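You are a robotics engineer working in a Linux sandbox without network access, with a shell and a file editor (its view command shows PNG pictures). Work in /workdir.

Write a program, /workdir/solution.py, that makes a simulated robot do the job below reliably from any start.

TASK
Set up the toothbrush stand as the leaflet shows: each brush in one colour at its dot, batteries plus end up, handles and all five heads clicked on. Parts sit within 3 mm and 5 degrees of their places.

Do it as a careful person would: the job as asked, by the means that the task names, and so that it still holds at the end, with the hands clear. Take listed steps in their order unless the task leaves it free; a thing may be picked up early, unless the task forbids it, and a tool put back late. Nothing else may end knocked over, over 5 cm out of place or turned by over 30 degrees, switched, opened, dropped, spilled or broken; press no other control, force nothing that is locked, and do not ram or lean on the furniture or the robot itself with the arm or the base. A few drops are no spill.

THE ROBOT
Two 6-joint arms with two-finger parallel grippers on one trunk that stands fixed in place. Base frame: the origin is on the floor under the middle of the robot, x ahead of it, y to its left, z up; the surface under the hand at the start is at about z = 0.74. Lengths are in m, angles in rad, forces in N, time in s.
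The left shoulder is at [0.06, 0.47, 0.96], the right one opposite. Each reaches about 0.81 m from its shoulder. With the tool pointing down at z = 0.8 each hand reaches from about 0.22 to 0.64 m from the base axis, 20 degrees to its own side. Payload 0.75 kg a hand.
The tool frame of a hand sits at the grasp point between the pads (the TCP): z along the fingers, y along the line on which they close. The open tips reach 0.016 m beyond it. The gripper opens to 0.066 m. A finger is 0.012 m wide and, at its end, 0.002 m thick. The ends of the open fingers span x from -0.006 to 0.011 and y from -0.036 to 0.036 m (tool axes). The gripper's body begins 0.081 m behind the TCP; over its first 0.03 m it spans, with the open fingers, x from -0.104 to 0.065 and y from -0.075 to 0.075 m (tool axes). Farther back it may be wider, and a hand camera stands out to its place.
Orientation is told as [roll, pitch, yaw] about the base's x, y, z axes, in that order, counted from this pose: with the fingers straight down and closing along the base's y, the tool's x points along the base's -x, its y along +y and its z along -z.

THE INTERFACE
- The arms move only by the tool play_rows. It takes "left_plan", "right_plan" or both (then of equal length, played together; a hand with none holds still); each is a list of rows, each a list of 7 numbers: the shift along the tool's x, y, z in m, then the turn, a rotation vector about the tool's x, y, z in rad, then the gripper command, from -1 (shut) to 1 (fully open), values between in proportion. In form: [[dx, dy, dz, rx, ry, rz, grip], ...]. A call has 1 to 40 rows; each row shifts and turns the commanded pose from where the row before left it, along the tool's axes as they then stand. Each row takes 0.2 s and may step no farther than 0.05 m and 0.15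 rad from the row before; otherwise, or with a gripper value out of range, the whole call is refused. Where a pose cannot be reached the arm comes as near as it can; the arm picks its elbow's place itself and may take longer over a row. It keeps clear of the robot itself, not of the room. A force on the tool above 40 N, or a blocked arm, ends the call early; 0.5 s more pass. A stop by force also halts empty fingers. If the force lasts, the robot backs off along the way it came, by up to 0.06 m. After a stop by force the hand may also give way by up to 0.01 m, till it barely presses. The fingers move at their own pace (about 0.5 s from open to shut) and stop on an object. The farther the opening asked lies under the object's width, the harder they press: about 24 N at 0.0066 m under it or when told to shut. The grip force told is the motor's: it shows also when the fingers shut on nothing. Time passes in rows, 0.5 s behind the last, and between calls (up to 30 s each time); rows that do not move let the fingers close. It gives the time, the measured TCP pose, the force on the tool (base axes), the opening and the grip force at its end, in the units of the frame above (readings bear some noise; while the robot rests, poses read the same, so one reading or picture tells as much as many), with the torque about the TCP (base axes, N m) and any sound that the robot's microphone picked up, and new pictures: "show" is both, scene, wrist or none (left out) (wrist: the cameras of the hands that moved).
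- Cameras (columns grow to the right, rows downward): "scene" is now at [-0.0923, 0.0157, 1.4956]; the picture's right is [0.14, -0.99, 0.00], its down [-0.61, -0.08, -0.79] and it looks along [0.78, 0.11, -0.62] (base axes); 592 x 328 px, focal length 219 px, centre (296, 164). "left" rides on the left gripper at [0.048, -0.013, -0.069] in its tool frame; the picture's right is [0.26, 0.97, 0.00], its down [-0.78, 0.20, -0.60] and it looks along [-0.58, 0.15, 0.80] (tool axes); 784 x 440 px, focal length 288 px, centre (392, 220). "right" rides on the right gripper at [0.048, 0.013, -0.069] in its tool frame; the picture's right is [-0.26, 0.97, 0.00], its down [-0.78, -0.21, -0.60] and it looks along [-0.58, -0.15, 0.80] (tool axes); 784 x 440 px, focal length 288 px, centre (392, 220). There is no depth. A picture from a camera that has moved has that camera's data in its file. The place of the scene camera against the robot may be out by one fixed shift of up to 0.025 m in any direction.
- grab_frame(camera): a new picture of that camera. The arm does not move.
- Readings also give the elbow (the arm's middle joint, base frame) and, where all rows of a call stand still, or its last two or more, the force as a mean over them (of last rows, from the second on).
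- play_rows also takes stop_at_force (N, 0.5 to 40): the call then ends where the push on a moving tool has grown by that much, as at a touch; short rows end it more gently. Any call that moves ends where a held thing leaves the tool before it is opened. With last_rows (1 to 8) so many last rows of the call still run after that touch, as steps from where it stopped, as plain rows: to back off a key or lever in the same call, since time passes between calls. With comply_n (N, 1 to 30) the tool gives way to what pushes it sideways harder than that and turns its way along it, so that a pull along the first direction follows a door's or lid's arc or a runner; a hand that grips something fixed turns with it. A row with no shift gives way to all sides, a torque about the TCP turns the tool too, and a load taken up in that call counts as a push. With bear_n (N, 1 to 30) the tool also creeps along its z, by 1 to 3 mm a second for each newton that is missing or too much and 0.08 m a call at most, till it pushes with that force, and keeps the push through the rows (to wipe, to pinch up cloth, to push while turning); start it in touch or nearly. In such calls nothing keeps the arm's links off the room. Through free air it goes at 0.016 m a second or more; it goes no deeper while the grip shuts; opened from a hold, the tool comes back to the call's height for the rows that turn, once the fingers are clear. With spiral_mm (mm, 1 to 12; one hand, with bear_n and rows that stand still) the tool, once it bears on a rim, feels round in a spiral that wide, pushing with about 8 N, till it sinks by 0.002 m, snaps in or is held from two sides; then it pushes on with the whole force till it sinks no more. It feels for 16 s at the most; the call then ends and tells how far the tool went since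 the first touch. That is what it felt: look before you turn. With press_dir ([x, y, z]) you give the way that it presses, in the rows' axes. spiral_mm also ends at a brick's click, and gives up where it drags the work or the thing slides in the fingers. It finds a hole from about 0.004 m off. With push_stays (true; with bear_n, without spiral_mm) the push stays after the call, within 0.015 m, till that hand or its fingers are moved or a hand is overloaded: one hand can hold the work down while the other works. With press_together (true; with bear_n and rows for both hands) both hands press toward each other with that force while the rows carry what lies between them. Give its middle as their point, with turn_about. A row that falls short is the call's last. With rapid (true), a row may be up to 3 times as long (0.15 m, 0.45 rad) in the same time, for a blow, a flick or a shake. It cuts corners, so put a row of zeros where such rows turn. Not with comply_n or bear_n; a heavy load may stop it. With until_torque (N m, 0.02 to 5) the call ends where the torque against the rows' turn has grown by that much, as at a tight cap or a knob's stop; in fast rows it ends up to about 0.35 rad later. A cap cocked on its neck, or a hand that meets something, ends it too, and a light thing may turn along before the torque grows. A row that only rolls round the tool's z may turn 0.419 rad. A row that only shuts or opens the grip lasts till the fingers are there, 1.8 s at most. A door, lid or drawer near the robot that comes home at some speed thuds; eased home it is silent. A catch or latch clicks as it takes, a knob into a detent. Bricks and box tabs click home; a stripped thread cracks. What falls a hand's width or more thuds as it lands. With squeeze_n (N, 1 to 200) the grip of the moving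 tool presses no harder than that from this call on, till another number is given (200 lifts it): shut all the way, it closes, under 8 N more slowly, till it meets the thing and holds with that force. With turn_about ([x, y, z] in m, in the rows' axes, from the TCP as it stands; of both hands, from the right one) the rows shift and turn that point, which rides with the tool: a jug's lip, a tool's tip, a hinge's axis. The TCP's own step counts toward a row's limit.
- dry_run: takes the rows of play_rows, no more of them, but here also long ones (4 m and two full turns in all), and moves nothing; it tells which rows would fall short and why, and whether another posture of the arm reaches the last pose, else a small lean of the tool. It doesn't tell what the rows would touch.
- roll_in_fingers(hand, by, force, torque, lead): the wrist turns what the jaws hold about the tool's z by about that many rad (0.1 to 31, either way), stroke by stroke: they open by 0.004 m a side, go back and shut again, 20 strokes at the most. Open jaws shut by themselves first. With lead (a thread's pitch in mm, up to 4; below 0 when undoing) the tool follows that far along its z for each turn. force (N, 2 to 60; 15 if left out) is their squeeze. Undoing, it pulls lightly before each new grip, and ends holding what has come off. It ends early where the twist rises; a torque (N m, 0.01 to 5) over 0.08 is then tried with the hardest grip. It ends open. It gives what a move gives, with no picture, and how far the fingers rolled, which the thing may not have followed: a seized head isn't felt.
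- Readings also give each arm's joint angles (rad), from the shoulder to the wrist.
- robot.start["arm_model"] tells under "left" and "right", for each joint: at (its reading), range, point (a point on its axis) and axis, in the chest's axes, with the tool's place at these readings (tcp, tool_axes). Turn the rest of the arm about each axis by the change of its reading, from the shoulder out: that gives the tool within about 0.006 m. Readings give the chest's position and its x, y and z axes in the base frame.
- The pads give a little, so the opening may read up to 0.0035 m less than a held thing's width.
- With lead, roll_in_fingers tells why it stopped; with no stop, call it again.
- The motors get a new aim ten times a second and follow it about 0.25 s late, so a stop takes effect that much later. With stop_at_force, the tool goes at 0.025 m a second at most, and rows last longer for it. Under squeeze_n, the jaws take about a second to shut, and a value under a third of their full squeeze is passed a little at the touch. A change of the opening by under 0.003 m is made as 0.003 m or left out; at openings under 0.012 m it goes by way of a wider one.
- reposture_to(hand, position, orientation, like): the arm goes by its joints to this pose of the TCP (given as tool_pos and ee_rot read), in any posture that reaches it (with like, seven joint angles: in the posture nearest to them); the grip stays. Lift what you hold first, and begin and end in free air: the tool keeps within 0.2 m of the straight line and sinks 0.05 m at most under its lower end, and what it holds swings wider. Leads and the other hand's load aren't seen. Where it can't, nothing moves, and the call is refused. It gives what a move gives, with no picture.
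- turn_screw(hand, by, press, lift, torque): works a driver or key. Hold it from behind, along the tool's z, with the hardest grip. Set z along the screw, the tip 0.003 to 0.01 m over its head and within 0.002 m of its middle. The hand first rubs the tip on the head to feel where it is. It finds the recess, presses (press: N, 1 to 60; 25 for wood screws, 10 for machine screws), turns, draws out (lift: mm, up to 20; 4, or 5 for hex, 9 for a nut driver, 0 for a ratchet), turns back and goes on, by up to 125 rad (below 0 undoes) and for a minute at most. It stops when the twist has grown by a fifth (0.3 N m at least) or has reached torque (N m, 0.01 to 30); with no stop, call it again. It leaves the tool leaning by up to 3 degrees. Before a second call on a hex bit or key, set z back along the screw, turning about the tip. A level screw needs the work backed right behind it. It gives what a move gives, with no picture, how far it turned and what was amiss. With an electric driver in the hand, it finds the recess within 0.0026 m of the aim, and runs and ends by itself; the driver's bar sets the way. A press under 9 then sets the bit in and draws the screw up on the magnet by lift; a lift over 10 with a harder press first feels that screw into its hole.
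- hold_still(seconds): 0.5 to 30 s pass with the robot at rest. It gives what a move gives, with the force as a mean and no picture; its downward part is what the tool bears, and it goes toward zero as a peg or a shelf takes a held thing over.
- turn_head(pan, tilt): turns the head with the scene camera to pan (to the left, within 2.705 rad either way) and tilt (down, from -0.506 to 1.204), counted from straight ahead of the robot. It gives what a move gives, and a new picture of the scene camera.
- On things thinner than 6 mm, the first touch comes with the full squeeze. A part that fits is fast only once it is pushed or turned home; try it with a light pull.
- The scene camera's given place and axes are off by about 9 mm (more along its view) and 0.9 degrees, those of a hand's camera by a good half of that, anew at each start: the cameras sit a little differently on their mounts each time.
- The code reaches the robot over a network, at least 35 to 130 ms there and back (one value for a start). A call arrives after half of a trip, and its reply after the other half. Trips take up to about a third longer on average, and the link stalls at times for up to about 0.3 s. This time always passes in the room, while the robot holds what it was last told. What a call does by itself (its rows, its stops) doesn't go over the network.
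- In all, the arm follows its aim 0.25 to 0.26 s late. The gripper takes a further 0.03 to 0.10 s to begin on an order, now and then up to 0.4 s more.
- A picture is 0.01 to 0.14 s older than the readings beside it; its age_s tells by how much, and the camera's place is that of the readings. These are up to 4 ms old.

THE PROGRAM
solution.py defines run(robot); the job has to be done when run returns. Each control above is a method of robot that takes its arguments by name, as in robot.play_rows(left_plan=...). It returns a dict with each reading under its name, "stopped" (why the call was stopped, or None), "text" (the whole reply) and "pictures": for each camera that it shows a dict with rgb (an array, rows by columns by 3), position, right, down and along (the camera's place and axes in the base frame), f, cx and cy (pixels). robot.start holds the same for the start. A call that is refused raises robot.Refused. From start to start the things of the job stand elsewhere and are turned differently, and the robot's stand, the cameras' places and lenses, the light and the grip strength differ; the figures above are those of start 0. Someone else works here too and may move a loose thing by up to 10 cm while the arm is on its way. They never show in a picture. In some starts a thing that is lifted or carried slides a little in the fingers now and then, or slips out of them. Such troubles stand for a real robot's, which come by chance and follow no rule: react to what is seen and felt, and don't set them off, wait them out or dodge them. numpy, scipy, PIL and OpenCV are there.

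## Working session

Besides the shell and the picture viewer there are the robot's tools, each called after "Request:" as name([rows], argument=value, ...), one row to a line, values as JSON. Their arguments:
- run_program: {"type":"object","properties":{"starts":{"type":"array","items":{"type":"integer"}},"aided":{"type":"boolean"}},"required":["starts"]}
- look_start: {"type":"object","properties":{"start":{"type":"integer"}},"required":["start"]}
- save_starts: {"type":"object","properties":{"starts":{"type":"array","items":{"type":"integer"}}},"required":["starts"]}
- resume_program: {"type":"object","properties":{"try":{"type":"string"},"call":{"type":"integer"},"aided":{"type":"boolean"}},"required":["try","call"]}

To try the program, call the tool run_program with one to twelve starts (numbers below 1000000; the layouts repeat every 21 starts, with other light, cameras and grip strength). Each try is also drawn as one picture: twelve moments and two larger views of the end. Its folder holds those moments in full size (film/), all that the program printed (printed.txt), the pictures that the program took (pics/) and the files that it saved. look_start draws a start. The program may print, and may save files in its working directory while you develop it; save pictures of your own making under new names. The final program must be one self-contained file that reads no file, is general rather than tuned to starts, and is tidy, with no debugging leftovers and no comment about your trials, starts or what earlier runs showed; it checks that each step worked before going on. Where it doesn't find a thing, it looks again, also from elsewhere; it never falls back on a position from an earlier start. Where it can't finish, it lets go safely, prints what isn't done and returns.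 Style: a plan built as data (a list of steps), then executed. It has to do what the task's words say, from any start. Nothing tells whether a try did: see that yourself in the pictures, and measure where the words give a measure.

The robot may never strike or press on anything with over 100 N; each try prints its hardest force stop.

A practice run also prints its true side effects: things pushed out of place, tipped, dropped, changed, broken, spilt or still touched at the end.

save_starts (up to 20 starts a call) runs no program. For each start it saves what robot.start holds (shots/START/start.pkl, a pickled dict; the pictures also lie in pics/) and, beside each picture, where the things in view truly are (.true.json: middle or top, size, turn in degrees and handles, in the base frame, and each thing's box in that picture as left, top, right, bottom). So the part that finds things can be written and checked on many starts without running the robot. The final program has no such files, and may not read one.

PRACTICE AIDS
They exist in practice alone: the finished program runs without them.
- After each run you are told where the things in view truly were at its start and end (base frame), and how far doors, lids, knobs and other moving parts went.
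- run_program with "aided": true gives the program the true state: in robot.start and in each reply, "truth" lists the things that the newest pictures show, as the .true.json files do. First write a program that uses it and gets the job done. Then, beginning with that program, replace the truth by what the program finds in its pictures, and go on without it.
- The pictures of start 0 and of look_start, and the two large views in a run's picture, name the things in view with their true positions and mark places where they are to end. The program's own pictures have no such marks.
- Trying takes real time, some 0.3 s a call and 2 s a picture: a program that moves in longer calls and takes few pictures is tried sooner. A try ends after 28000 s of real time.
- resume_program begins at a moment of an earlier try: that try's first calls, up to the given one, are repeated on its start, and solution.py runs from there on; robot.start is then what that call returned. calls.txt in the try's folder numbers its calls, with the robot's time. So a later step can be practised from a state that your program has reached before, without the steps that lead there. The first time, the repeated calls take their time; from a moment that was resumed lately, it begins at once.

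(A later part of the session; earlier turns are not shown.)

```bash
cd /workdir; cat src/90_job.py src/75_plan.py
```

```text
# ------------------------------------------------------------------- the job

class Job:
    """Carries out the plan."""

    def __init__(self, robot):
        self.place = Workplace(robot)
        self.eyes = Eyes(self.place)
        self.fitter = Fitter(self.place, self.eyes)
        self.tops, self.lost, self.undone, self.strokes = {}, [], [], 0
        self.chance = np.random.default_rng(0)

    def spots(self, part, avoid=()):
        """Poses on free parts of the table where a part can wait."""
        place, ground = self.place, self.eyes.table(0.02)
        points = ground.at(TABLE)[ground.open & self.eyes.on_table(ground)]
        things = [*place.things(part), *avoid]
        room = np.min([length(points[:, :2] - thing.middle[:2]) - thing.shape.high[:2].max()
                       if thing in place.parts and thing.upright
                       else thing.distance(points + Z * 0.005) for thing in things], axis=0)
        reach = np.array([length(points[:, :2] - hand.arm.shoulder[:2]) for hand in place.hands])
        spots, room = [], room - part.shape.high[:2].max()
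        halfway = np.maximum(length(points - part.middle), 0.13) + 0.3 * reach.min(0)
        for away in (reach.max(0), *np.maximum(np.abs(reach - 0.42), 0.08), halfway):
            merit = np.where(room > 0.025, np.minimum(room, 0.1) - away, -np.inf)
            for _ in range(3):
                if merit.max() > -np.inf:
                    spots.append(level(*points[merit.argmax()]))
                    merit[length(points - spots[-1][:3, 3]) < 0.08] = -np.inf
        return spots

    def carry_out(self, part, move):
        """Makes a move that ends on the table."""
        self.fitter.pick(part, move)
        turned = 0 if part.kind in ROUND or not move.grip.askew else yaw_of(move.grasp @ move.hand.hold)
        self.fitter.set_down(move.hand, move.goal @ level(0, 0, 0, turned))

    def way_aside(self, part, avoid):
        """The move that puts a part out of the way, clear of some places."""
        grasps, things = Grasps(self.place, part), self.place.things(part)
        starts = grasps.costs(part.pose, things)
        move = min((grasps.join(starts, grasps.costs(spot, things), spot, range(len(AZIMUTHS)))
                    for spot in self.spots(part, avoid)), key=lambda move: move.cost)
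        if move.cost == np.inf:
            raise DeadEnd(f"the {part.name} cannot be moved out of the way")
        return move

    def in_the_way(self, part):
        """The loose parts that are worth moving to get at one."""
        grasps, things = Grasps(self.place, part), self.place.things(part)
        near = [other for other in things if other in self.place.parts and not other.seated
                and length(other.middle - part.middle) < 0.2]
        return min((group for size in range(3) for group in itertools.combinations(near, size)),
                   key=lambda group: 2 * len(group) + grasps.costs(
                       part.pose, [thing for thing in things if thing not in group]).min())

    def choose(self, parts, goal):
        """The part to move next and its moves: one of these parts, or one in their way."""
        for relay in (False, True):
            plans = [(part, Grasps(self.place, part).plan(goal, self.spots(part) if relay else []))
                     for part in parts]
            part, moves = min(plans, key=lambda plan: sum(move.cost for move in plan[1]))
            if moves[0].cost < 4 and not relay:
                return part, moves
        if moves[0].cost > 4:
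            for other in self.in_the_way(part):
                return other, [self.way_aside(other, [other.at(part.pose), other.at(other.pose)])]
        if sum(move.cost for move in moves) == np.inf:
            raise DeadEnd(f"no way to bring the {part.name} to its place")
        return part, moves

    def put_down(self, hand):
        """Sets whatever a hand holds on a free spot: upright if it can, else as it is held."""
        place, part = self.place, hand.load
        held = frame(rotation=(hand.tool @ hand.hold)[:3, :3])
        held = shifted(held, -Z * carry(held, part.shape.skin)[:, 2].min())
        for rest in (np.eye(4), held):
            goals = np.array([spot @ level(0, 0, 0, azimuth) @ rest
                              for spot in self.spots(part) for azimuth in AZIMUTHS])
            tools = shifted(goals @ invert(hand.hold), Z * HOVER)
            gaps = place.clearance(tools, gripper_balls(hand.width + 2 * JAW_MARGIN), place.things())
            merit = np.where(gaps > 0, np.minimum(hand.arm.leeway(tools), 0.3 + gaps), 0)
            if merit.max() > 0.03:
                break
        self.fitter.set_down(hand, goals[(merit + self.chance.uniform(0, 0.01, len(merit))).argmax()])

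    def free_hands(self):
        """After trouble: backs the hands out, puts down what they hold and parks them."""
        for hand in sorted(self.place.hands, key=lambda hand: hand.parked):
            if not hand.parked:
                with contextlib.suppress(OutOfReach):
                    hand.relax()
                with contextlib.suppress(OutOfReach):
                    way = Z if hand.load else -hand.goal[:3, 2]
                    hand.slide(shifted(hand.goal, 0.04 * way), 0.006)
                if hand.load:
                    self.fitter.feel_load(hand)
                    self.put_down(hand)
                self.place.park(hand)
        return True

    def keep_at(self, action, *arguments):
        """Does something, tidying up and trying again when it goes wrong."""
        failures = []
        while len(failures) < 6:
            try:
                if failures or any(hand.load for hand in self.place.hands):
                    self.free_hands()
                while self.lost:
                    self.eyes.search(self.lost[-1].thing, self.lost.pop().where)
                if any(action(*arguments) for _ in range(10)):
                    return
                raise DeadEnd("it came to no end")
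            except Exception as trouble:
                TROUBLE(trouble)
                failures.append(trouble)
                if isinstance(trouble, DeadEnd):
                    break
                if isinstance(trouble, Lost):
                    self.lost.append(trouble)
        raise failures[-1]

    def slide_stand(self):
        """Makes one stroke of sliding the stand; true if none is needed."""
        place, slider = self.place, Slider(self.place)
        drag = slider.plan(0.3 + 0.25 * self.strokes)
        print("drag", round(slider.cost, 1), drag.end / [1, 1, DEG], [(s[0][:2], len(s[1])) for s in drag.strokes], [t.name for t in drag.swept])
        self.strokes += 1
        if not drag.strokes or self.strokes > 8:
            return True
        lane = [place.stand.at(pose) for _, poses in drag.strokes for pose in poses]
        for part in drag.swept:
            self.carry_out(part, self.way_aside(part, lane))
        _, hand, grasp = slider.hold(drag.strokes[0], place.things(place.stand))
        self.lost.append(Lost(place.stand, None))
        self.fitter.pull_stand(hand, grasp, *drag.strokes[0])
        self.eyes.search(self.lost.pop().thing, None)
        print(" found", place.stand.pose[:2, 3], yaw_of(place.stand.pose) / DEG)
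        return False

    def do(self, step):
        """Brings a step's part one move nearer to its seat; true once it sits there."""
        place, fitter = self.place, self.fitter
        base = place.stand if step.base == "stand" else self.tops.get((step.base, step.socket))
        if base is None:
            raise DeadEnd(f"its {step.base} is not in place")
        goal = base.pose @ step.seat
        parts = [part for part in place.parts if part.kind == step.kind and not part.seated
                 and (part.colour not in COLOURS or part.colour == step.socket)]
        if all(part.pose is None for part in parts):
            self.eyes.search(parts[0], None)
        parts = [part for part in parts if part.pose is not None]
        if step.kind in TURNED and not parts[0].carrier:
            fitter.orient(parts[0])
        part, moves = self.choose(parts, goal)
        print("STEP", step.kind, step.socket, part.name, [(m.hand.side, round(float(m.cost), 1), round(np.degrees(np.arccos(-m.grasp[2, 2]))), round(m.width / MM)) for m in moves], CLOCK())
        move = moves[0]
        if len(moves) > 1 or part not in parts:
            self.carry_out(part, move)
            return False
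        fitter.pick(part, move)
        if not fitter.insert(move.hand, base, step, move.goal):
            self.undone.append(f"the {part.name} at the {step.socket} socket did not click")
        fitter.release(move.hand)
        place.seat(part, goal)
        if not fitter.stayed(move.hand, part):
            if self.eyes.finds(part, part.middle):
                return False
            place.seat(part, goal)
            self.undone.append(f"the {part.name} was not seen in its place")
        self.tops[step.kind, step.socket] = part
        TRUTH(move.hand, part, place.stand)
        return True

    def straighten(self, step):
        """Turns a step's part in its seat if it is askew; true once it faces the front."""
        part = self.tops[step.kind, step.socket]
        skew = self.fitter.skew(part)
        if abs(skew) < 3 * DEG:
            return True
        goal, grasps = part.pose, Grasps(self.place, part)
        costs = grasps.costs(goal, self.place.things(part), exact=True)
        move = grasps.join(costs, costs, goal, [0])
        if move.cost == np.inf:
            raise DeadEnd("it cannot be gripped again")
        print("TWIST")
        part.pose = goal @ level(0, 0, 0, skew)
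        self.fitter.twist(part, move)
        return False

    def get_bearings(self):
        """Calibrates the arms and maps the table."""
        place = self.place
        for hand in place.hands:
            place.park(hand, directly=True)
        self.eyes.first_glance()
        print(self.eyes.survey(self.eyes.calibrate(), place.fixtures + place.parts), [p.name for p in place.parts if p.pose is None or not p.upright])

    def attempt(self, name, action, *arguments):
        """Keeps at something; notes it as not done if it fails for good."""
        try:
            self.keep_at(action, *arguments)
        except Exception as trouble:
            self.undone.append(f"{name}: {trouble}")

    def run(self):
        self.get_bearings()
        self.attempt("sliding the stand", self.slide_stand)
        for step in PLAN:
            SAVE(self, step)
            self.attempt(f"{step.kind} at the {step.socket} socket", self.do, step)
            if step.kind in TURNED and (step.kind, step.socket) in self.tops:
                self.attempt(f"turning the {step.kind} to the front", self.straighten, step)
        self.attempt("clearing the hands", self.free_hands)


def run(robot):
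    job = Job(robot)
    try:
        job.run()
    except Exception as trouble:
        job.undone.append(f"the rest of the job: {trouble}")
    for line in job.undone:
        print("Not done:", line)


# ----------------------------------------------------------------- the plan

@dataclass
class Step:
    """One part onto its base (the stand, or the last part of a kind in that socket).

    Heights are in mm: z is that of the part's foot on the base; it has to come
    from higher by depth, and its fit is close over the last entry of that.
    """
    kind: str
    socket: str
    base: str
    z: float
    depth: float
    entry: float
    clicks: bool = False
    y: float = 0

    @property
    def seat(self):
        x = SOCKET_X[self.socket] if self.base == "stand" else 0
        return level(x * MM, self.y * MM, self.z * MM)


PLAN = [*(Step("case", colour, "stand", 10, 17, 17) for colour in COLOURS),
        *(Step("battery", colour, "case", 8, 36, 36) for colour in COLOURS),
        *(Step("handle", colour, "case", 36, 22, 8, clicks=True) for colour in COLOURS),
        *(Step("ring", colour, "handle", 82, 26, 7) for colour in COLOURS),
        *(Step("head", colour, "handle", 90, 18, 18, clicks=True) for colour in COLOURS),
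        *(Step("head", "hood", "stand", 22, 16.5, 16.5, clicks=True, y=y) for y in (PEG_Y, -PEG_Y)),
        Step("hood", "hood", "stand", 22, 72, 5),
        Step("tube", "tube", "stand", 16, 11, 11),
        Step("cup", "cup", "stand", 20, 7, 7)]


def finished(stand):
    """Each step's part as it will stand in the end."""
    parts, tops, result = kit(), {}, []
    for step in PLAN:
        part = next(part for part in parts if part.kind == step.kind and part.pose is None)
        part.pose = tops.get((step.base, step.socket), stand.pose) @ step.seat
        tops[step.kind, step.socket] = part.pose
        result.append(part)
    return result
```

```bash
cd /workdir; cat src/80_work.py
```

```text
# ------------------------------------------------------------ handling parts

HOVER = 4 * MM
LEAD = 2.5 * MM
STALLED = 4.5 * MM
# Offsets of the aim, in mm along the tool's x and y, for one try after another.
AIMS = [(0, 0)] * 4 + [(1, 0), (-1, 0), (0, 1), (0, -1)]
# The parts that the other hand's camera watches going in, even at the first try.
SPOTTED = ("ring", "head", "tube", "cup")
# The parts whose turn about their axis hardly shows from close by.
FACED = ("handle", "head", "tube")
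# Those of them whose turn is checked from in front.
TURNED = ("handle", "tube")


class Lost(Trouble):
    """A thing is not where the map has it."""

    def __init__(self, thing, where):
        super().__init__(f"the {thing.name} is not where it was")
        self.thing, self.where = thing, where


def steadied(prior, pose, axis, spread):
    """A prior that also holds the turn about one of a pose's axes to a spread (degrees)."""
    return prior + np.outer(*[np.r_[0, 0, 0, pose[:3, axis]] / (spread * DEG)] * 2)


def straightened(pose, point):
    """The pose set upright about one of its own points."""
    straight = level(0, 0, 0, yaw_of(pose))
    return shifted(straight, carry(pose, point) - carry(straight, point))


def guesses(pose, spread, way):
    """Poses and reaches (pixels) to start fits from, for a doubt (mm) mostly along a way."""
    return [(pose, 4), (pose, 2 * spread + 3), (pose, 4 * spread + 4),
            *((shifted(pose, unit(way) * sign * spread * MM), spread + 4) for sign in (-1, 1))]


def swung(pose, point, rotation):
    """The pose turned about a point, by a rotation vector."""
    return frame(point, turn(rotation)) @ shifted(pose, -point)


def in_the_fingers(part, tool, looseness=1):
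    """The prior for a part that is pinched, and so turns about the pinch."""
    lever = np.eye(6)
    lever[:3, 3:] = np.cross(np.eye(3), part.pose[:3, 3] - carry(tool, PINCH)).T
    tilts = (2.5, 4, 2.5) if part.kind == "head" else (1.2, 4, 1.5)
    prior = lever.T @ doubt((2, 1, 2.5), tilts, tool) @ lever / looseness ** 2
    return steadied(prior, part.pose, 2, 0.03) if part.kind in FACED else prior


def height_over(hand, home):
    return hand.tool[2, 3] - home[2, 3]


def misplacement(hand, home):
    """The step that takes the held part to where a tool pose would have it."""
    return step_between(hand.tool @ hand.hold, home @ hand.hold)


class Fitter:
    """The skills of one pick and one placement."""

    def __init__(self, place, eyes):
        self.place, self.eyes = place, eyes
        self.base = self.seat = self.spotter = None

    def sight(self, part, view, spread, facing=False):
        """Puts a part on the map where a close view shows it."""
        place, board = self.place, part.carrier
        twist = 0.1 if (board or part.kind in FACED) and not facing else 6
        if board and spread > 1.5:
            found = track(board, view, doubt(spread, (0.4, 0.4, 2)),
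                          guesses(board.pose, spread, view.eye - part.middle),
                          place.things(board), place.riders(board))
            NOTE("board", board, view, found, step_between(board.pose, found.pose))
            if found.match < 0.4:
                raise Lost(board, board.middle)
            place.put(board, straightened(found.pose, part.seat[:3, 3]))
            spread = 1.2
        prior = doubt(spread, (0.7, 0.7, twist) if part.upright else 4)
        found = track(part, view, prior, guesses(part.pose, spread, view.eye - part.middle),
                      place.things(part))
        NOTE("pre", part, view, found, step_between(part.pose, found.pose))
        if found.merit(part) < 0.33 or found.count < 15:
            raise Lost(part, part.middle)
        pose = found.pose
        if part.kind in ROUND:
            pose = pose @ level(0, 0, 0, yaw_of(invert(pose) @ part.pose))
        part.pose = straightened(pose, part.shape.middle) if part.upright else pose

    def face(self, part):
        """A view of a handle's button or the tube's crimp, if a hand can get one."""
        place, front, options = self.place, -part.pose[:3, 1], []
        height, ways = (0.055, [front]) if part.kind == "handle" else (0.09, [Z + front, Z - front])
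        point = carry(part.pose, Z * height)
        for hand in place.hands:
            for tool in place.viewpoints(hand, point, (0.16, 0.19, 0.23), TABLE + 0.09,
                                         tilts=range(0, 49, 12)):
                eye = (tool @ hand.mount)[:3, 3]
                angle = min(angle_between(eye - point, way) for way in ways)
                if angle < 65 * DEG and not hidden(point + AROUND, eye, place.things(part)).any():
                    options.append((angle + 3 * length(eye - point) + 0.3 * hand.parked, hand, tool))
        return place.look_from(*min(options, key=lambda one: one[0])[1:]) if options else None

    def orient(self, part):
        """Makes sure of how a loose handle or the tube is turned."""
        if view := self.face(part):
            self.sight(part, view, 6, facing=True)
            if part.kind == "tube":
                self.eyes.read_tube(part, [view])
                print(" inks", part.inks)

    def skew(self, part):
        """By how much a handle or the tube is turned in its seat."""
        if not (view := self.face(part)):
            return 0
        self.see_stand(view, 4)
        found = self.see_seated(view, part, (1.5, 1.5, 1), 8)
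        skew = yaw_of(invert(view.hand.drift @ part.pose) @ found.pose)
        print(" SKEW", part.name, round(skew / DEG, 1), round(found.match, 2))
        return skew if found.match > 0.5 else 0

    def roomy(self, width, tool, part):
        """The jaws' opening for going round a part: wide, as far as its neighbours allow."""
        tools = np.array([tool @ frame(-Z * back) for back in (0, 0.015, 0.03)])
        openings = np.minimum(width + 2 * JAW_MARGIN + np.array([8, 4, 0]) * MM, FULL_OPEN)
        return next((opening for opening in openings if self.place.clearance(
            tools, gripper_balls(opening), self.place.things(part)).min() > 5 * MM), openings[-1])

    def reach_for(self, part, move):
        """Brings the open fingers round a part, steering by camera."""
        place, hand = self.place, move.hand
        back = frame(-Z * stand_off(part, move.grasp))
        hand.jaw = FULL_OPEN
        place.travel(hand, part.pose @ move.grasp @ back @ frame(-Z * 0.01))
        for spread in (6, 2, 2):
            tool, expected = part.pose @ move.grasp, part.middle
            hand.settle(tool @ back, tool[:3, 2], 1.5 * MM, tries=2)
            self.sight(part, hand.look(), spread)
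            if length(part.middle - expected) < 4 * MM:
                break
        tool = part.pose @ move.grasp
        hand.set_jaw(self.roomy(move.width, tool, part))
        hand.slide(tool @ frame(-Z * 0.008), 0.008)
        hand.learn(0.7)
        for tolerance in (1.6, 2, 2.5, 3):
            hand.slide(part.pose @ move.grasp, SLOW)
            hand.learn(0.7)
            self.sight(part, hand.look(), 1.5)
            miss = localise(hand.tool, (part.pose @ move.grasp)[:3, 3])
            print(" at", miss / MM)
            if np.all(np.abs(miss) < np.array([1, 1.25, 1]) * tolerance * MM):
                return
        raise Trouble(f"the fingers did not get round the {part.name}")

    def pinch(self, part, move):
        hand = move.hand
        self.reach_for(part, move)
        hold, before = invert(hand.tool) @ part.pose, hand.tool
        hand.set_jaw(0, SQUEEZE.get(part.kind, 200))
        print(" grip", (step_between(before, hand.tool) * 1e3).round(1), round(hand.opening / MM, 1), hand.reply[hand.side + "_finger_force"])
        if not 0.5 * move.width < hand.opening < move.width + 5 * MM:
            hand.set_jaw(move.width + 2 * JAW_MARGIN)
            raise Trouble(f"the fingers missed the {part.name}")
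        hand.load, hand.width, hand.match, hand.drift = part, hand.opening, 0.55, np.eye(4)
        if move.grip.askew:
            skew = wrap(yaw_of(move.grasp) - np.pi / 2, np.pi)
            hold = swung(hold, PINCH, skew * hold[:3, 2])
        hand.grip = hand.hold = shifted(hold, -Y * carry(hold, Z * move.grip.height * MM)[1])
        part.carrier = part.seat = None

    def pick(self, part, move):
        hand = move.hand
        self.pinch(part, move)
        hand.slide(shifted(hand.goal, Z * 0.02), SLOW)
        print(" lift", hand.reply[hand.side + "_wrist_force"], step_between(hand.goal, hand.tool)[:3] / MM)
        hand.slide(shifted(hand.goal, Z * 0.02))
        if self.see_load(hand, hand.look(), 5).match < 0.2:
            raise Trouble(f"the {part.name} is held badly")

    @staticmethod
    def feel_load(hand):
        if hand.opening < 0.3 * hand.width:
            part, hand.load = hand.load, None
            part.pose = None
            raise Lost(part, carry(hand.tool, PINCH))

    def around(self, hand, *without):
        """The things on the map, as a hand's last view of the stand puts them."""
        return [thing.at(hand.drift @ thing.pose) for thing in self.place.things(*without)]

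    def see_load(self, hand, view, spread):
        """Fits the held part, which tells how it lies in the fingers."""
        self.feel_load(hand)
        part, pose = hand.load.at(view.tool @ hand.grip), view.tool @ hand.hold
        others, pinch = self.around(hand), carry(view.tool, PINCH)
        found = track(part, view, in_the_fingers(part, view.tool), guesses(pose, spread, Z), others)
        NOTE("held", part, view, found, step_between(hand.hold, invert(view.tool) @ found.pose))
        for angles in ((0, 12, 24), (36, 48, 60, 75, 90)):
            if found.match > 0.8 * hand.match:
                break
            axes = [view.tool[:3, 1], *[pose[:3, 2]] * (part.kind in ("hood", "head"))]
            slips = [swung(pose, pinch, axis * sign * angle * DEG)
                     for axis in axes for angle in angles for sign in (-1, 1) if angle]
            slips += [shifted(pose, pose[:3, 2] * shift * MM)
                      for shift in (-14, -7, 0, 7) if 0 in angles]
            slipped = max((fit(part.at(slip), [view], in_the_fingers(part.at(slip), view.tool, 2.5),
                               10, others) for slip in slips), key=lambda one: one.agreed.sum())
            NOTE("slip", part, view, slipped, step_between(hand.hold, invert(view.tool) @ slipped.pose))
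            if (slipped.match > max(found.match + 0.12, 0.7 * hand.match)
                    and slipped.count > 0.6 * found.count):
                found, hand.grip = slipped, invert(view.tool) @ slipped.pose
        if found.match > 0.25:
            hand.hold = invert(view.tool) @ found.pose
            hand.match = (hand.match + found.match) / 2
        return found

    def see_stand(self, view, spread, more=()):
        """Notes by how much a view shows the stand off the map."""
        stand, hand = self.place.stand, view.hand
        found = track(stand, view, doubt(2, 0.15), guesses(hand.drift @ stand.pose, spread, Z),
                      [*self.around(hand, stand), *more])
        NOTE("stand", stand, view, found, step_between(stand.pose, found.pose))
        if found.match < 0.4 and found.count > 40:
            raise Lost(stand, stand.middle)
        hand.drift = found.pose @ invert(stand.pose)

    def see_seated(self, view, part, spread, twist=0.1, more=()):
        """Fits a part on the stand, in a view for which the stand's drift is known."""
        trial = part.at(view.hand.drift @ part.pose)
        found = track(trial, view, doubt(spread, (0.7, 0.7, twist)),
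                      guesses(trial.pose, max(spread), Z), [*self.around(view.hand, part), *more])
        NOTE("base", part, view, found, step_between(trial.pose, found.pose))
        return found

    def see_seat(self, view, spread, held):
        """The pose that the held part is to get, as a view shows it."""
        self.see_stand(view, spread, [held])
        if self.base is self.place.stand:
            return view.hand.drift @ self.base.pose @ self.seat
        return self.see_seated(view, self.base, (1, 1, 0.4), more=[held]).pose @ self.seat

    def post_spotter(self, hand, point):
        """Sends the free hand to where its camera sees a point from another side."""
        place, other = self.place, self.place.partner(hand)
        tools = place.viewpoints(other, point, (0.17, 0.2, 0.24, 0.29), TABLE + 0.06,
                                 tilts=range(24, 61, 12))
        rays = (tools @ other.mount)[:, :3, 3] - point
        crossing = length(np.cross(unit(rays), unit((hand.tool @ hand.mount)[:3, 3] - point)))
        costs = 3 * length(rays) - crossing + 0.5 * ramp(unit(rays)[:, 2], 0.6, 0.85)
        things = place.things(self.base, place.stand)
        for number in np.argsort(costs)[:60]:
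            if (crossing[number] > 0.5 and not hidden(point + AROUND, point + rays[number], things).any()
                    and place.elbow_room(other, np.vstack(place.route(other, tools[number]))) > 0.055):
                other.jaw, other.drift, self.spotter = FULL_OPEN, np.eye(4), other
                place.move(other, tools[number])
                other.play([other.command] * 2)
                print(" spotter", rays[number] * 1e3, round(crossing[number], 2))
                return

    def cross_check(self, hand, view, found, target, spread):
        """Mends the held part's place along the camera's line of sight, by the other camera."""
        side, held = self.spotter.look(), hand.load.at(view.tool @ hand.hold)
        across = self.spotter.drift @ invert(hand.drift)
        side.hide_gripper(across @ view.tool, view.opening)
        across = self.see_seat(side, spread, held.at(across @ held.pose)) @ invert(target)
        sight = unit(view.eye - held.pose[:3, 3])
        noise = np.linalg.inv(doubt(0.3, 0.7)) + np.outer(*[np.r_[2 * MM * sight, 0, 0, 0]] * 2)
        prior = loosened(found.information + in_the_fingers(held, view.tool), noise)
        held = held.at(across @ held.pose)
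        if held.kind in FACED:
            prior = steadied(prior, held.pose, 2, 0.02)
        seen = track(held, side, prior, guesses(held.pose, 2.5, sight), self.around(self.spotter))
        NOTE("side", held, side, seen, step_between(held.pose, seen.pose))
        if seen.match > 0.4 and seen.count > 8:
            hand.grip = hand.hold = invert(across @ view.tool) @ seen.pose

    def aim(self, hand, spread):
        """Looks, and gives the tool's pose that has the held part in its seat."""
        view = hand.look()
        found = self.see_load(hand, view, spread)
        target = self.see_seat(view, spread, hand.load.at(view.tool @ hand.hold))
        if self.spotter:
            self.cross_check(hand, view, found, target, max(spread, 3))
        held = hand.load.at(view.tool @ hand.hold)
        if held.kind in ROUND:
            target = target @ level(0, 0, 0, yaw_of(invert(target) @ held.pose))
        miss = step_between(held.pose, target)
        print(" miss", (miss[:3] / MM).round(2), (miss[3:] / DEG).round(1))
        home = target @ invert(hand.hold)
        if hand.arm.leeway(home) < -0.06:
            raise Trouble(f"the {held.name} has slid too far in the fingers")
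        return home

    @staticmethod
    def lower(hand, home, height, stride):
        """Goes down a tool pose's upright line to a height, or till it stalls."""
        next_height = hand.goal[2, 3] - home[2, 3]
        while next_height > height + 0.1 * MM:
            next_height = max(height, next_height - stride)
            hand.slide(shifted(home, Z * next_height), CREEP)
            behind = hand.tool[2, 3] - hand.goal[2, 3]
            print(f"   {next_height / MM:.0f}:{(hand.tool[2, 3] - home[2, 3]) / MM:.1f}({hand.reply[hand.side + '_wrist_force'][2]:.0f})", ((hand.tool - home)[:2, 3] / MM).round(1), end="")
            if behind > STALLED:
                return False
            if behind < 0.5 * STALLED and stride > 0.004:
                hand.learn(0.5)
        return True

    def line_up(self, hand, home, height, offset):
        """Holds the part at a height over its seat, till a look shows it in line."""
        for number in range(4):
            hand.settle(shifted(home, Z * height + offset), tolerance=0.6 * MM, tries=4)
            home = self.aim(hand, 2)
            miss = misplacement(hand, shifted(home, offset))
            if length(miss[:2]) < (0.7 + 0.2 * number) * MM and length(miss[3:]) < 1.5 * DEG:
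                break
        return home

    @staticmethod
    def press(hand, home, floor, force, strongest):
        """Feeds the part down its line, harder whenever it sticks.

        Ends at a click, at the floor or past the strongest force; true in the first two cases.
        """
        while "snap" not in hand.sounds and (height := height_over(hand, home)) > floor:
            if force > strongest or length((hand.tool - home)[:2, 3]) > 8 * MM:
                return False
            try:
                hand.push(shifted(home, Z * (height - LEAD)), -Z * force)
            except Stopped as stop:
                print(stop)
                return "snap" in hand.sounds
            print(f"   {force}N:{height_over(hand, home) / MM:.1f}({hand.reply[hand.side + '_wrist_force'][2]:.0f})", ((hand.tool - home)[:2, 3] / MM).round(1), round(yaw_of(hand.tool @ invert(home)) / DEG, 1), hand.sounds, end="")
            force += (2 if force < 8 else 4) * (height - height_over(hand, home) < MM)
        return True

    def enter(self, hand, home, step, offset):
        """Takes the lined-up part gently into the mouth of its fit.

        Gives the tool's home as last seen, and whether the part went in.
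        """
        depth, entry = step.depth * MM, step.entry * MM
        if depth > entry:
            if not self.lower(hand, shifted(home, offset), entry + HOVER,
                              max(0.005, (depth - entry) / 4)):
                return home, False
            home = self.aim(hand, 1.5)
        hand.sounds, inside = "", entry - max(4 * MM, entry / 6)
        self.lower(hand, shifted(home, offset), inside - MM, 0.004)
        print()
        home = self.aim(hand, 1.5)
        miss = misplacement(hand, home)
        print(" ENTRY", step.kind, (miss[:2] / MM).round(1), round((height_over(hand, home) - entry) / MM, 1))
        if height_over(hand, home) > inside + 1.5 * MM and length(miss[:2]) > 1.5 * MM:
            return home, False
        if height_over(hand, home) > inside:
            if not self.press(hand, home, inside, 0, 8 if step.clicks else 4):
                return home, False
        return home, length(miss[:2]) < 4 * MM

    def drive_home(self, hand, home, step):
        """Pushes the part all the way into its seat; gives its home and whether it got there."""
        for strongest in (8, 12, 20):
            if step.clicks:
                self.press(hand, home, -5 * MM, 2, 32)
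            elif self.press(hand, home, 2 * MM, 0, strongest):
                self.press(hand, home, -4 * MM, 4, 4)
            print()
            hand.relax()
            home = self.aim(hand, 2)
            miss = misplacement(hand, home)
            if length(miss[:2]) > 3 * MM or length(miss[3:5]) > 6 * DEG:
                break
            if "snap" in hand.sounds if step.clicks else miss[2] > -2 * MM:
                return home, True
            print("NOT HOME")
            if -miss[2] > max(0.7 * step.entry * MM, 8 * MM):
                break
        return home, "snap" in hand.sounds and step.clicks

    def square_up(self, hand, home):
        """Turns a seated part about its axis till it faces the front."""
        for _ in range(3):
            yaw = misplacement(hand, home)[5]
            if hand.load.kind in ROUND or abs(yaw) < 1.3 * DEG:
                return
            hand.slide(swung(hand.tool, (hand.tool @ hand.hold)[:3, 3], Z * yaw), CREEP)
            home = self.aim(hand, 1.5)

    def insert(self, hand, base, step, goal):
        """Steers the held part into its seat, trying again where it jams.

        False if it is in, but would not click.
        """
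        self.base, self.seat, self.spotter = base, invert(base.pose) @ goal, None
        home, hand.drift, hover = goal @ invert(hand.hold), np.eye(4), step.depth * MM + HOVER
        self.place.travel(hand, shifted(home, Z * (hover + 0.02)))
        hand.settle(shifted(home, Z * (hover + 0.008)), tolerance=3 * MM, tries=2)
        home = self.aim(hand, 5)
        for number, (x, y) in enumerate(AIMS):
            if number == (step.kind not in SPOTTED):
                self.post_spotter(hand, carry(goal, Z * step.entry * MM))
                home = self.aim(hand, 5)
            offset = home[:3, :2] @ [x, y] * [MM, MM, 0]
            home, done = self.enter(hand, self.line_up(hand, home, hover, offset), step, offset)
            if done:
                home, done = self.drive_home(hand, home, step)
                if done or (step.clicks and length(misplacement(hand, home)[:3]) < 4 * MM):
                    self.square_up(hand, home)
                    return done
            print("AGAIN")
            hand.relax()
            hand.slide(shifted(hand.goal, Z * max(hover - height_over(hand, home), HOVER)), SLOW)
            home = self.aim(hand, 2)
        raise Trouble(f"the {hand.load.name} did not go in")

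    def twist(self, part, move):
        """Turns a part in its seat to the move's goal."""
        hand, part.carrier = move.hand, None
        try:
            self.pinch(part, move)
            turned = swung(hand.tool, part.pose[:3, 3], step_between(part.pose, move.goal)[5] * Z)
            hand.slide(turned, CREEP)
            hand.learn(1)
            hand.slide(turned, CREEP)
        finally:
            if hand.load:
                self.release(hand)
            self.place.seat(part, move.goal)

    def set_down(self, hand, goal):
        """Lowers the held part till the table bears it, and lets go."""
        self.place.travel(hand, shifted(goal @ invert(hand.hold), Z * 0.025))
        self.see_load(hand, hand.look(), 4)
        home, part = goal @ invert(hand.hold), hand.load
        hand.settle(shifted(home, Z * 0.008), tolerance=2 * MM)
        self.lower(hand, home, -0.015, 0.002)
        print()
        hand.relax()
        self.release(hand)
        if part.upright:
            part.pose = level(*part.pose[:3, 3], yaw_of(part.pose))

    @staticmethod
    def release(hand):
        part, back = hand.load, frame(-Z * stand_off(hand.load, invert(hand.hold)))
        part.pose, hand.load = hand.tool @ hand.hold, None
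        hand.set_jaw(hand.width + 2 * JAW_MARGIN)
        hand.slide(hand.goal @ back, 0.008)

    def sits(self, part, view):
        """Tells whether a view shows a part in its seat."""
        self.see_stand(view, 2)
        found = self.see_seated(view, part, (2, 2, 2))
        miss = part.at(found.pose).middle - carry(view.hand.drift, part.middle)
        print(" sits", part.name, round(found.match, 2), round(found.merit(part), 2), miss / MM)
        return found.merit(part) > 0.35 and length(miss) < 3 * MM

    def stayed(self, hand, part):
        """Tells whether a part stayed in its seat when the fingers left it."""
        if self.sits(part, hand.look()):
            return True
        print("DOUBT")
        tools = self.place.viewpoints(hand, part.middle, (0.18, 0.22))
        return any(self.sits(part, self.place.look_from(hand, tool))
                   for tool in tools[::len(tools) // 3 + 1])

    def pull_stand(self, hand, grasp, wall, poses):
        """Pinches a wall of the stand and pulls it through some poses."""
        place, width = self.place, wall[3] * MM
        hand.jaw, hand.drift = width + 2 * WALL_MARGIN, np.eye(4)
        place.travel(hand, shifted(poses[0] @ grasp, Z * 0.03))
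        hand.settle(shifted(poses[0] @ grasp, Z * 0.02), tries=1)
        self.see_stand(hand.look(), 5)
        tool = hand.drift @ poses[0] @ grasp
        hand.settle(shifted(tool, Z * 0.012))
        if self.lower(hand, tool, 0, 0.004):
            hand.set_jaw(0)
        print(" pinch", hand.opening, (hand.tool - tool)[:3, 3] * 1e3)
        if abs(hand.opening - width) > 0.005:
            raise Trouble("the fingers missed the stand")
        offset = tool[:3, 3] - (poses[0] @ grasp)[:3, 3]
        try:
            hand.haul([hand.arm.joints(shifted(pose @ grasp, offset)) for pose in poses[1:]])
            print(" dragged", hand.opening, step_between(hand.goal, hand.tool) * 1e3, hand.reply[hand.side + "_wrist_force"])
        finally:
            hand.relax()
            end = hand.tool @ invert(grasp)
            place.put(place.stand, level(*end[:2, 3], TABLE, yaw_of(end)))
            hand.set_jaw(width + WALL_MARGIN)
            hand.slide(shifted(hand.goal, Z * 0.04), 0.008)
```

```bash
cd /workdir; cat src/50_hand.py src/60_world.py
```

```text
# ------------------------------------------------------------------- hands

CAMERA_MOUNT = {
    "left": frame((0.0478, -0.0128, -0.0697), turn((-0.5436, -0.4187, 1.2645))),
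    "right": frame((0.0478, 0.0128, -0.0697), turn((-0.4485, -0.5825, 1.7595)))}
STIFFNESS = np.array([130.0, 210.0, 210.0, 100.0, 150.0, 50.0])
# How far a command lies from its joint when that moves down or up, in rad.
SLACK = np.array([[-3, -31, -17, -3, -8, -3], [3, -5, 1, 3, 4, 3]]) * 1e-3
FAST, GENTLE, SLOW, CREEP = 0.04, 0.015, 0.003, 0.001
READ_JOINTS = [0, 1, 3, 4, 5, 6]
WHITE = 195.0


class Stopped(Trouble):
    """The robot ended a move early."""


class OutOfReach(Stopped):
    """The robot fell short of a row."""


class Hand:
    """One arm, steered joint by joint so that friction and sag are made up for."""

    def __init__(self, robot, side):
        self.robot, self.side, self.arm = robot, side, Arm(side)
        self.reply = robot.start
        self.mount = CAMERA_MOUNT[side]
        self.white = np.ones(3) * WHITE
        self.slack = SLACK.copy()
        self.way = np.zeros(6)
        self.command = self.aim = self.reading
        self.sent, self.jaw = self.arm.tool(self.command), FULL_OPEN
        self.parked, self.astray, self.sounds = False, True, ""
        self.drift = np.eye(4)
        self.load = self.grip = self.hold = self.width = self.match = self.open_view = None

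    @property
    def reading(self):
        """The motors' angles, refined by the more finely told position of the tool."""
        angles = np.array(self.reply[self.side + "_joint angles"])[READ_JOINTS] * self.arm.sense
        rest = self.reply[self.side + "_tool_pos"] - self.arm.tool(angles)[:3, 3]
        return angles + np.linalg.lstsq(self.arm.jacobian(angles)[:3], rest, rcond=0.05)[0]

    @property
    def joints(self):
        return self.reading + self.arm.offsets

    @property
    def tool(self):
        """Where the tool is."""
        return self.arm.tool(self.joints)

    @property
    def goal(self):
        """Where the tool was last sent."""
        return self.arm.tool(self.aim + self.arm.offsets)

    @property
    def opening(self):
        return self.reply[self.side + "_opening"]

    def lag(self):
        """What a command needs beyond its aim, given the way each joint last went."""
        return self.slack.mean(0) + self.way * (self.slack[1] - self.slack[0]) / 2

    def row(self, tool):
        """The row that takes the commanded pose to another, as finely as the robot reads it."""
        step = invert(self.sent) @ tool
        shift = np.round(step[:3, 3], 4)
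        rotation = np.round(turn_vector(step[:3, :3]) / DEG, 2) * DEG
        self.sent = self.sent @ frame(shift, turn(rotation))
        return [*shift.tolist(), *rotation.tolist(), float(2 * self.jaw / FULL_OPEN - 1)]

    def play(self, commands, **options):
        """Sends joint commands as rows."""
        rows = []
        for command in commands:
            pieces = int(np.abs(command - self.command).sum() / 0.05) + 1
            tools = [self.arm.tool(end) for end in np.linspace(self.command, command, pieces + 1)]
            for tool, following in zip(tools[1:-1], tools[2:]):
                ahead = step_between(self.sent, following)
                if length(ahead[:3]) > 0.048 or length(ahead[3:]) > 0.145:
                    rows.append(self.row(tool))
            rows.append(self.row(tools[-1]))
            self.command = command
        for first in range(0, len(rows), 40):
            self.reply = self.robot.play_rows(**{self.side + "_plan": rows[first:first + 40]},
                                              **options)
            self.sounds += str(self.reply.get("heard", ""))
            if self.reply["stopped"] or "out of reach" in self.reply["text"]:
                self.command = self.aim = self.reading
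                self.sent, self.way = self.arm.tool(self.command), np.zeros(6)
                self.astray, self.parked = True, False
                if self.reply["stopped"]:
                    raise Stopped(f"the {self.side} hand was stopped: {self.reply['stopped']}")
                raise OutOfReach(f"the {self.side} hand was sent out of its reach")

    def commands(self, path, pace):
        """Joint commands that take the arm through true joint angles at a pace a row."""
        path = np.vstack([self.aim, np.array(path) - self.arm.offsets])
        tools = [self.arm.tool(joints) for joints in path]
        steps = np.array([step_between(a, b) for a, b in zip(tools, tools[1:])])
        run = np.cumsum(np.r_[0, np.maximum(length(steps[:, :3]), 0.33 * length(steps[:, 3:]))
                              + 1e-9])
        marks = np.linspace(0, run[-1], int(run[-1] / pace) + 2)[1:]
        commands, anchor = [], self.aim
        for self.aim in np.array([np.interp(marks, run, column) for column in path.T]).T:
            moved = self.aim - anchor
            turned = (np.abs(moved) > 0.0015) | (moved * self.way > 0)
            self.way = np.where(turned, np.sign(moved), self.way)
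            anchor = np.where(turned, self.aim, anchor)
            commands.append(self.aim + self.lag())
        self.parked = False
        return commands

    def line(self, start, end, stride=0.01):
        """Joint angles along a straight move of the tool."""
        step = step_between(start, end)
        shares = np.linspace(0, 1, int(length(step * [1, 1, 1, 0.2, 0.2, 0.2]) / stride) + 2)
        joints = self.arm.joints(np.array([nudged(start, share * step) for share in shares[1:]]))
        return np.clip(joints, *(JOINT_RANGE + self.arm.offsets))

    def slide(self, tool, pace=GENTLE):
        commands = self.commands(self.line(self.goal, tool), pace)
        self.play(commands + commands[-1:])

    def learn(self, gain):
        """Mends the slack of each joint's present way by how far it missed its aim."""
        change = gain * np.clip(self.aim - self.reading, -0.012, 0.012)
        slack = self.slack + change * (0.75 + 0.25 * np.outer((-1, 1), self.way))
        self.slack = np.clip(slack, SLACK - 0.03, SLACK + 0.03)

    def settle(self, tool, way=-Z, tolerance=0.8 * MM, tries=3):
        """Comes to a pose along a way, every joint ending on a known side of its slack."""
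        goal = self.arm.joints(tool)
        if self.arm.leeway(tool) < -0.15:
            raise Trouble(f"the {self.side} hand cannot get to where it is needed")
        rate = np.linalg.lstsq(self.arm.jacobian(goal), np.r_[way, 0, 0, 0], rcond=0.003)[0]
        sign = np.where(np.abs(rate) < 0.15, 1, np.sign(rate))
        back = goal - sign * np.clip(np.abs(rate) * 0.01, 0.008, 0.12)
        for number in range(tries):
            commands = self.commands([back], GENTLE)
            commands += commands[-1:] + self.commands([goal], CREEP)
            self.play(commands + commands[-1:])
            miss = self.tool[:3, 3] - tool[:3, 3]
            if length(miss) > 0.025:
                raise Trouble(f"the {self.side} hand did not get to where it was sent")
            self.learn(0.8 / (1 + 0.7 * number))
            if length(np.cross(miss, way)) < tolerance and abs(miss @ way) < 2.5 * MM:
                break

    def ease(self, command, rows):
        """Changes the command evenly over some rows, and waits for the arm."""
        self.play([*np.linspace(self.command, command, rows + 1)[1:], command])

    def surplus(self, force):
        """What a command needs beyond its aim for the tool to push with a force."""
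        return self.arm.jacobian(self.aim + self.arm.offsets)[:3].T @ force / STIFFNESS

    def push(self, tool, force):
        """Heads for a pose near by, with a force on top of the arm's own pull."""
        self.commands(self.line(self.goal, tool), SLOW)
        extra = self.surplus(force)
        self.way = np.where(np.abs(extra) > 0.015, np.sign(extra), self.way)
        self.ease(self.aim + self.lag() + extra, 3)

    def haul(self, path):
        """Drags something heavy through joint angles, bearing a little of its weight."""
        commands = []
        for joints in path:
            way = unit((self.arm.tool(joints) - self.goal)[:3, 3])
            commands += [command + self.surplus(6 * way + 4 * Z)
                         for command in self.commands([joints], 0.005)]
        self.play(commands + commands[-1:] * 2)
        for force in (10, 14):
            rest = (self.goal - self.tool)[:3, 3] * [1, 1, 0]
            if rest @ way > 0.005:
                self.ease(self.aim + self.lag() + self.surplus(force * unit(rest) + 4 * Z), 6)

    def relax(self):
        """Stops pushing, without moving."""
        self.aim, self.way = self.reading, np.zeros(6)
        end = self.aim + self.lag()
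        self.ease(end, 2 + int(length(end - self.command) / 0.02))

    def set_jaw(self, opening, squeeze=200):
        self.jaw = min(opening, FULL_OPEN)
        self.play([self.command] * (3 if opening else 6), squeeze_n=squeeze)

    def reposture(self, joints):
        """Goes to true joint angles in free air, and makes the command known again."""
        aim = joints - self.arm.offsets
        tool, like = self.arm.tool(aim), np.insert(aim * self.arm.sense, 2, 0)
        angles = Rotation.from_matrix(tool[:3, :3] @ POINTING_DOWN).as_euler("xyz")
        self.reply = self.robot.reposture_to(hand=self.side, position=tool[:3, 3].tolist(),
                                             orientation=angles.tolist(), like=like.tolist())
        self.command, self.aim, self.sent, self.way = aim, aim, tool, np.zeros(6)
        if self.astray:
            self.slack, self.astray = SLACK.copy(), False

    def limbs(self, joints):
        """Balls in the base frame for the gripper and the forearm."""
        tool, pivots, _ = self.arm.chain(joints)
        balls = gripper_balls(self.opening)
        return np.vstack([np.c_[carry(tool, balls[:, :3]), balls[:, 3]],
                          np.c_[np.linspace(pivots[2], pivots[3], 8), np.full(8, 0.04)]])

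    def look(self):
        picture = self.robot.grab_frame(camera=self.side)["pictures"][self.side]
        return self.view(picture, self.reading, self.opening)

    def view(self, picture, reading, opening):
        view = View(picture, self.camera(reading), self.white)
        view.hand, view.reading, view.opening = self, reading, opening
        view.tool = self.arm.tool(reading + self.arm.offsets)
        view.hide_fingers(view.tool, opening)
        if opening > 0.9 * FULL_OPEN:
            self.open_view = view
        return view

    def camera(self, reading):
        return self.arm.tool(reading + self.arm.offsets) @ self.mount


# ------------------------------------------------------------- calibration

def loosened(information, noise):
    """An information matrix with a further covariance of noise on top."""
    return np.linalg.solve(np.eye(len(noise)) + information @ noise, information)


class Calibration:
    """Finds joint offsets and camera mounts from sightings of the resting stand."""

    SPREAD = np.r_[[0.04] * 6, [4 * MM] * 3, [0.5 * DEG] * 3]
    READING_NOISE = 0.001

    def __init__(self, hands):
        self.hands = hands
        self.errors = np.zeros((len(hands), 12))
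        self.places, self.sightings, self.mounts = [], [], []

    def new_place(self, pose):
        self.places.append(np.r_[pose[:2, 3], yaw_of(pose)])

    @property
    def place(self):
        x, y, yaw = self.places[-1]
        return level(x, y, TABLE, yaw)

    @staticmethod
    def slopes(hand, joints, point):
        """How a pose seen at a point is nudged by each of a hand's twelve errors."""
        tool, pivots, axes = hand.arm.chain(joints)
        pivots = np.vstack([pivots, [(tool @ hand.mount)[:3, 3]] * 3])
        axes = np.vstack([axes, tool[:3, :3].T])
        turns = np.vstack([np.cross(axes, point - pivots).T, axes.T])
        return np.c_[turns[:, :6], np.vstack([tool[:3, :3], np.zeros((3, 3))]), turns[:, 6:]]

    def note(self, view, found):
        slopes = self.slopes(view.hand, view.reading + view.hand.arm.offsets, found.pose[:3, 3])
        noise = (slopes[:, :6] @ slopes[:, :6].T * self.READING_NOISE ** 2
                 + np.linalg.inv(doubt(0.2, 0.04)))
        self.sightings.append((view.hand, view.reading, len(self.places) - 1,
                               invert(view.pose) @ found.pose, loosened(found.information, noise)))

    def note_fingers(self, hand, views):
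        """Takes in where a camera sits, from the fingers in the mean of its pictures."""
        mean = dict(views[0].picture, rgb=sum(view.raw / len(views) for view in views))
        fingers = Thing("fingers", "fingers", fingertips(views[0].opening), "finger", np.eye(4))
        found = fit(fingers, [View(mean, hand.mount, hand.white)], doubt(5, 0.7), 30)
        if found.match > 0.55:
            lever = np.eye(6)
            lever[:3, 3:] = np.cross(np.eye(3), hand.mount[:3, 3])
            weight = loosened(found.information, np.linalg.inv(doubt(0.2, 0.3)))
            errors = step_between(CAMERA_MOUNT[hand.side], invert(found.pose) @ hand.mount)
            self.mounts.append((self.hands.index(hand), errors, lever.T @ weight @ lever))

    def add(self, view, found):
        self.note(view, found)
        self.solve()

    def solve(self):
        for _ in range(4):
            self.improve()

    def improve(self):
        size = self.errors.size
        normal = np.diag(np.r_[np.tile(self.SPREAD ** -2.0, len(self.hands)),
                               np.ones(3 * len(self.places))])
        pull = -normal @ np.r_[self.errors.ravel(), np.zeros(3 * len(self.places))]
        for number, errors, weight in self.mounts:
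            span = slice(12 * number + 6, 12 * number + 12)
            normal[span, span] += weight
            pull[span] += weight @ (errors - self.errors[number, 6:])
        self.misses = []
        for hand, reading, place, seen, weight in self.sightings:
            x, y, yaw = self.places[place]
            pose = hand.camera(reading) @ seen
            miss = step_between(pose, level(x, y, TABLE, yaw))
            slopes = np.zeros((6, len(pull)))
            first = 12 * self.hands.index(hand)
            slopes[:, first:first + 12] = self.slopes(hand, reading + hand.arm.offsets, pose[:3, 3])
            slopes[[0, 1, 5], size + 3 * place + np.arange(3)] = -1
            self.misses.append(miss @ weight @ miss)
            weight = weight / (1 + self.misses[-1] / 20)
            normal += slopes.T @ weight @ slopes
            pull += slopes.T @ weight @ miss
        change = np.linalg.solve(normal, pull)
        self.errors += change[:size].reshape(self.errors.shape)
        self.places = list(self.places + change[size:].reshape(-1, 3))
        for hand, errors in zip(self.hands, self.errors):
            hand.arm.offsets = errors[:6].copy()
            hand.mount = nudged(CAMERA_MOUNT[hand.side], errors[6:])

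    def telling(self, hand, tools, point, count):
        """Those of the tool poses whose views together tell most about the errors."""
        slopes = [np.c_[self.slopes(hand, hand.arm.joints(tool), point), np.eye(6)[:, [0, 1, 5]]]
                  for tool in tools]
        gains = np.array([slope.T @ doubt(1.5, 0.3) @ slope for slope in slopes])
        known, chosen = np.diag(np.r_[self.SPREAD ** -2.0, 1, 1, 1]), []
        for _ in range(min(count, len(tools))):
            worth = np.linalg.slogdet(known + gains)[1]
            worth[chosen] = -np.inf
            chosen.append(int(worth.argmax()))
            known = known + gains[chosen[-1]]
        return tools[chosen]


# ------------------------------------------------------------ the workplace

CRUISE = 0.135


def kit():
    parts = []
    for colour in COLOURS:
        parts += [Thing(f"{colour} case", "case", case_shape(colour), colour),
                  Thing(f"{colour} handle", "handle", handle_shape(colour), colour),
                  Thing(f"{colour} ring", "ring", ring_shape(colour), colour)]
    parts += [Thing("tube", "tube", TUBE, "red"), Thing("cup", "cup", CUP, "yellow"),
              Thing("hood", "hood", HOOD, "clear")]
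    parts += [Thing("battery", "battery", BATTERY, "red") for _ in range(3)]
    return parts + [Thing("head", "head", HEAD, "white") for _ in range(5)]


class Workplace:
    """What stands where, and how the hands get about in it."""

    def __init__(self, robot):
        self.robot = robot
        self.hands = [Hand(robot, "left"), Hand(robot, "right")]
        self.stand = Thing("stand", "stand", STAND, "white")
        self.leaflet = Thing("leaflet", "leaflet", LEAFLET, "white")
        self.handle_board = Thing("handle board", "board", HANDLE_BOARD, "wood")
        self.peg_board = Thing("peg board", "board", PEG_BOARD, "wood")
        self.fixtures = [self.stand, self.leaflet, self.handle_board, self.peg_board]
        self.parts = kit()
        for part in self.parts:
            part.carrier = {"handle": self.handle_board, "ring": self.peg_board,
                            "head": self.peg_board}.get(part.kind)
        for head, peg in zip(self.parts[-len(HEAD_PEGS):], HEAD_PEGS):
            head.seat = peg

    def riders(self, carrier):
        return [part for part in self.parts if part.carrier is carrier and part.seat is not None]

    def put(self, thing, pose):
        """Puts a thing on the map, with all that rides on it."""
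        thing.pose = pose
        for rider in self.riders(thing):
            rider.pose = None if pose is None else pose @ rider.seat

    def seat(self, part, pose):
        """Notes that a part is on the stand."""
        part.pose, part.carrier, part.seat = pose, self.stand, invert(self.stand.pose) @ pose

    def things(self, *without):
        """Everything whose place is known and that no hand holds."""
        without = [*without, *(hand.load for hand in self.hands)]
        return [thing for thing in self.fixtures + self.parts
                if thing.pose is not None and thing not in without]

    @staticmethod
    def clearance(tools, balls, things, table=True):
        """For each tool pose, the least gap (up to 3 cm) from balls in its frame."""
        centres = tools[:, :3, :3] @ balls[:, :3].T + tools[:, :3, 3:]
        centres, radii = centres.swapaxes(0, 1).reshape(3, -1), np.tile(balls[:, 3], len(tools))
        gaps = centres[2] - (TABLE if table else 0)
        for thing in things:
            skin, near = carry(thing.pose, thing.shape.skin).T, slice(None)
            for axis in (2, 1, 0):
                low, high = skin[axis].min(), skin[axis].max()
                close = np.abs(centres[axis, near] - (low + high) / 2) - radii[near]
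                close = np.flatnonzero(close < (high - low) / 2 + 0.03)
                near = close if axis == 2 else near[close]
            if len(near):
                gaps[near] = np.minimum(gaps[near], thing.distance(centres[:, near].T))
        return np.minimum((gaps - radii).reshape(len(tools), len(balls)).min(1), 0.03)

    @staticmethod
    def bulk(hand):
        """Balls for a hand's gripper and for what it holds."""
        balls = gripper_balls(hand.opening)
        if hand.load:
            skin = carry(hand.hold, hand.load.shape.skin[::5])
            balls = np.vstack([balls, np.c_[skin, np.zeros(len(skin))]])
        return balls

    def route(self, hand, tool):
        """Joint paths up, across and down to a pose, no higher than is needed."""
        ends, balls, things = np.array([hand.goal, tool]), self.bulk(hand), self.things()
        tight = self.clearance(ends, balls, things) - MM
        lowest = [(carry(end, balls[:, :3])[:, 2] - balls[:, 3]).min() for end in ends]
        short = length(ends[0, :3, 3] - ends[1, :3, 3]) < 0.03
        for height in np.arange(TABLE + (0 if short else CRUISE), TABLE + 0.34, 0.02):
            up, down = (hand.line(end, shifted(end, Z * max(0, height - low)))
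                        for end, low in zip(ends, lowest))
            across = np.linspace(up[-1], down[-1], int(np.abs(down[-1] - up[-1]).max() / 0.04) + 2)
            tools = np.array([hand.arm.tool(joints) for joints in across])
            away = length(tools[:, None, :3, 3] - ends[:, :3, 3])
            if np.all(self.clearance(tools, balls, things)
                      > np.minimum((tight + 0.3 * away).min(1), 0.022)):
                break
        return up, across, [*down[::-1], hand.arm.joints(tool)]

    def partner(self, hand):
        return self.hands[1 - self.hands.index(hand)]

    def elbow_room(self, hand, path):
        """The least gap to the other arm along a joint path."""
        theirs = self.partner(hand).limbs(self.partner(hand).joints)
        return min((cdist(ours[:, :3], theirs[:, :3]) - ours[:, 3:] - theirs[:, 3]).min()
                   for ours in map(hand.limbs, path))

    def move(self, hand, tool):
        paths = zip(self.route(hand, tool), (GENTLE, FAST, GENTLE))
        hand.play([command for path, pace in paths for command in hand.commands(path, pace)])

    def travel(self, hand, tool):
        """Moves a hand through free air, with the other one out of the way."""
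        self.park(self.partner(hand))
        if hand.astray:
            self.park(hand)
        self.move(hand, tool)

    def park(self, hand, directly=False):
        if not hand.parked:
            rest = tool_pose((0.33, 0.55 * hand.arm.sign, 1.04), 0.3 * hand.arm.sign, 0)
            for _ in range(0 if directly else 3):
                with contextlib.suppress(OutOfReach):
                    self.move(hand, rest)
                    break
            hand.reposture(hand.arm.joints(rest))
            hand.parked = True

    def viewpoints(self, hand, point, distances, floor=TABLE + 0.16, swings=range(-90, 91, 15),
                   tilts=range(-12, 37, 12)):
        """Free tool poses from which the camera sees a point below the fingertips."""
        bearing = np.arctan2(*(point - hand.arm.shoulder)[1::-1])
        sight = turn(Y * -15 * DEG) @ Z
        tools = np.array([tool_pose(point, bearing + swing * DEG, tilt * DEG)
                          @ frame(-hand.mount[:3, 3] - distance * sight)
                          for distance in distances for swing in swings for tilt in tilts])
        tools = tools[(hand.arm.leeway(tools) > 0.05) & (tools[:, 2, 3] > floor)]
        return tools[self.clearance(tools, gripper_balls(FULL_OPEN), self.things()) > 0.029]

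    def look_from(self, hand, tool):
        self.travel(hand, tool)
        hand.jaw = hand.jaw if hand.load else FULL_OPEN
        hand.play([hand.command] * 2)
        return hand.look()
```

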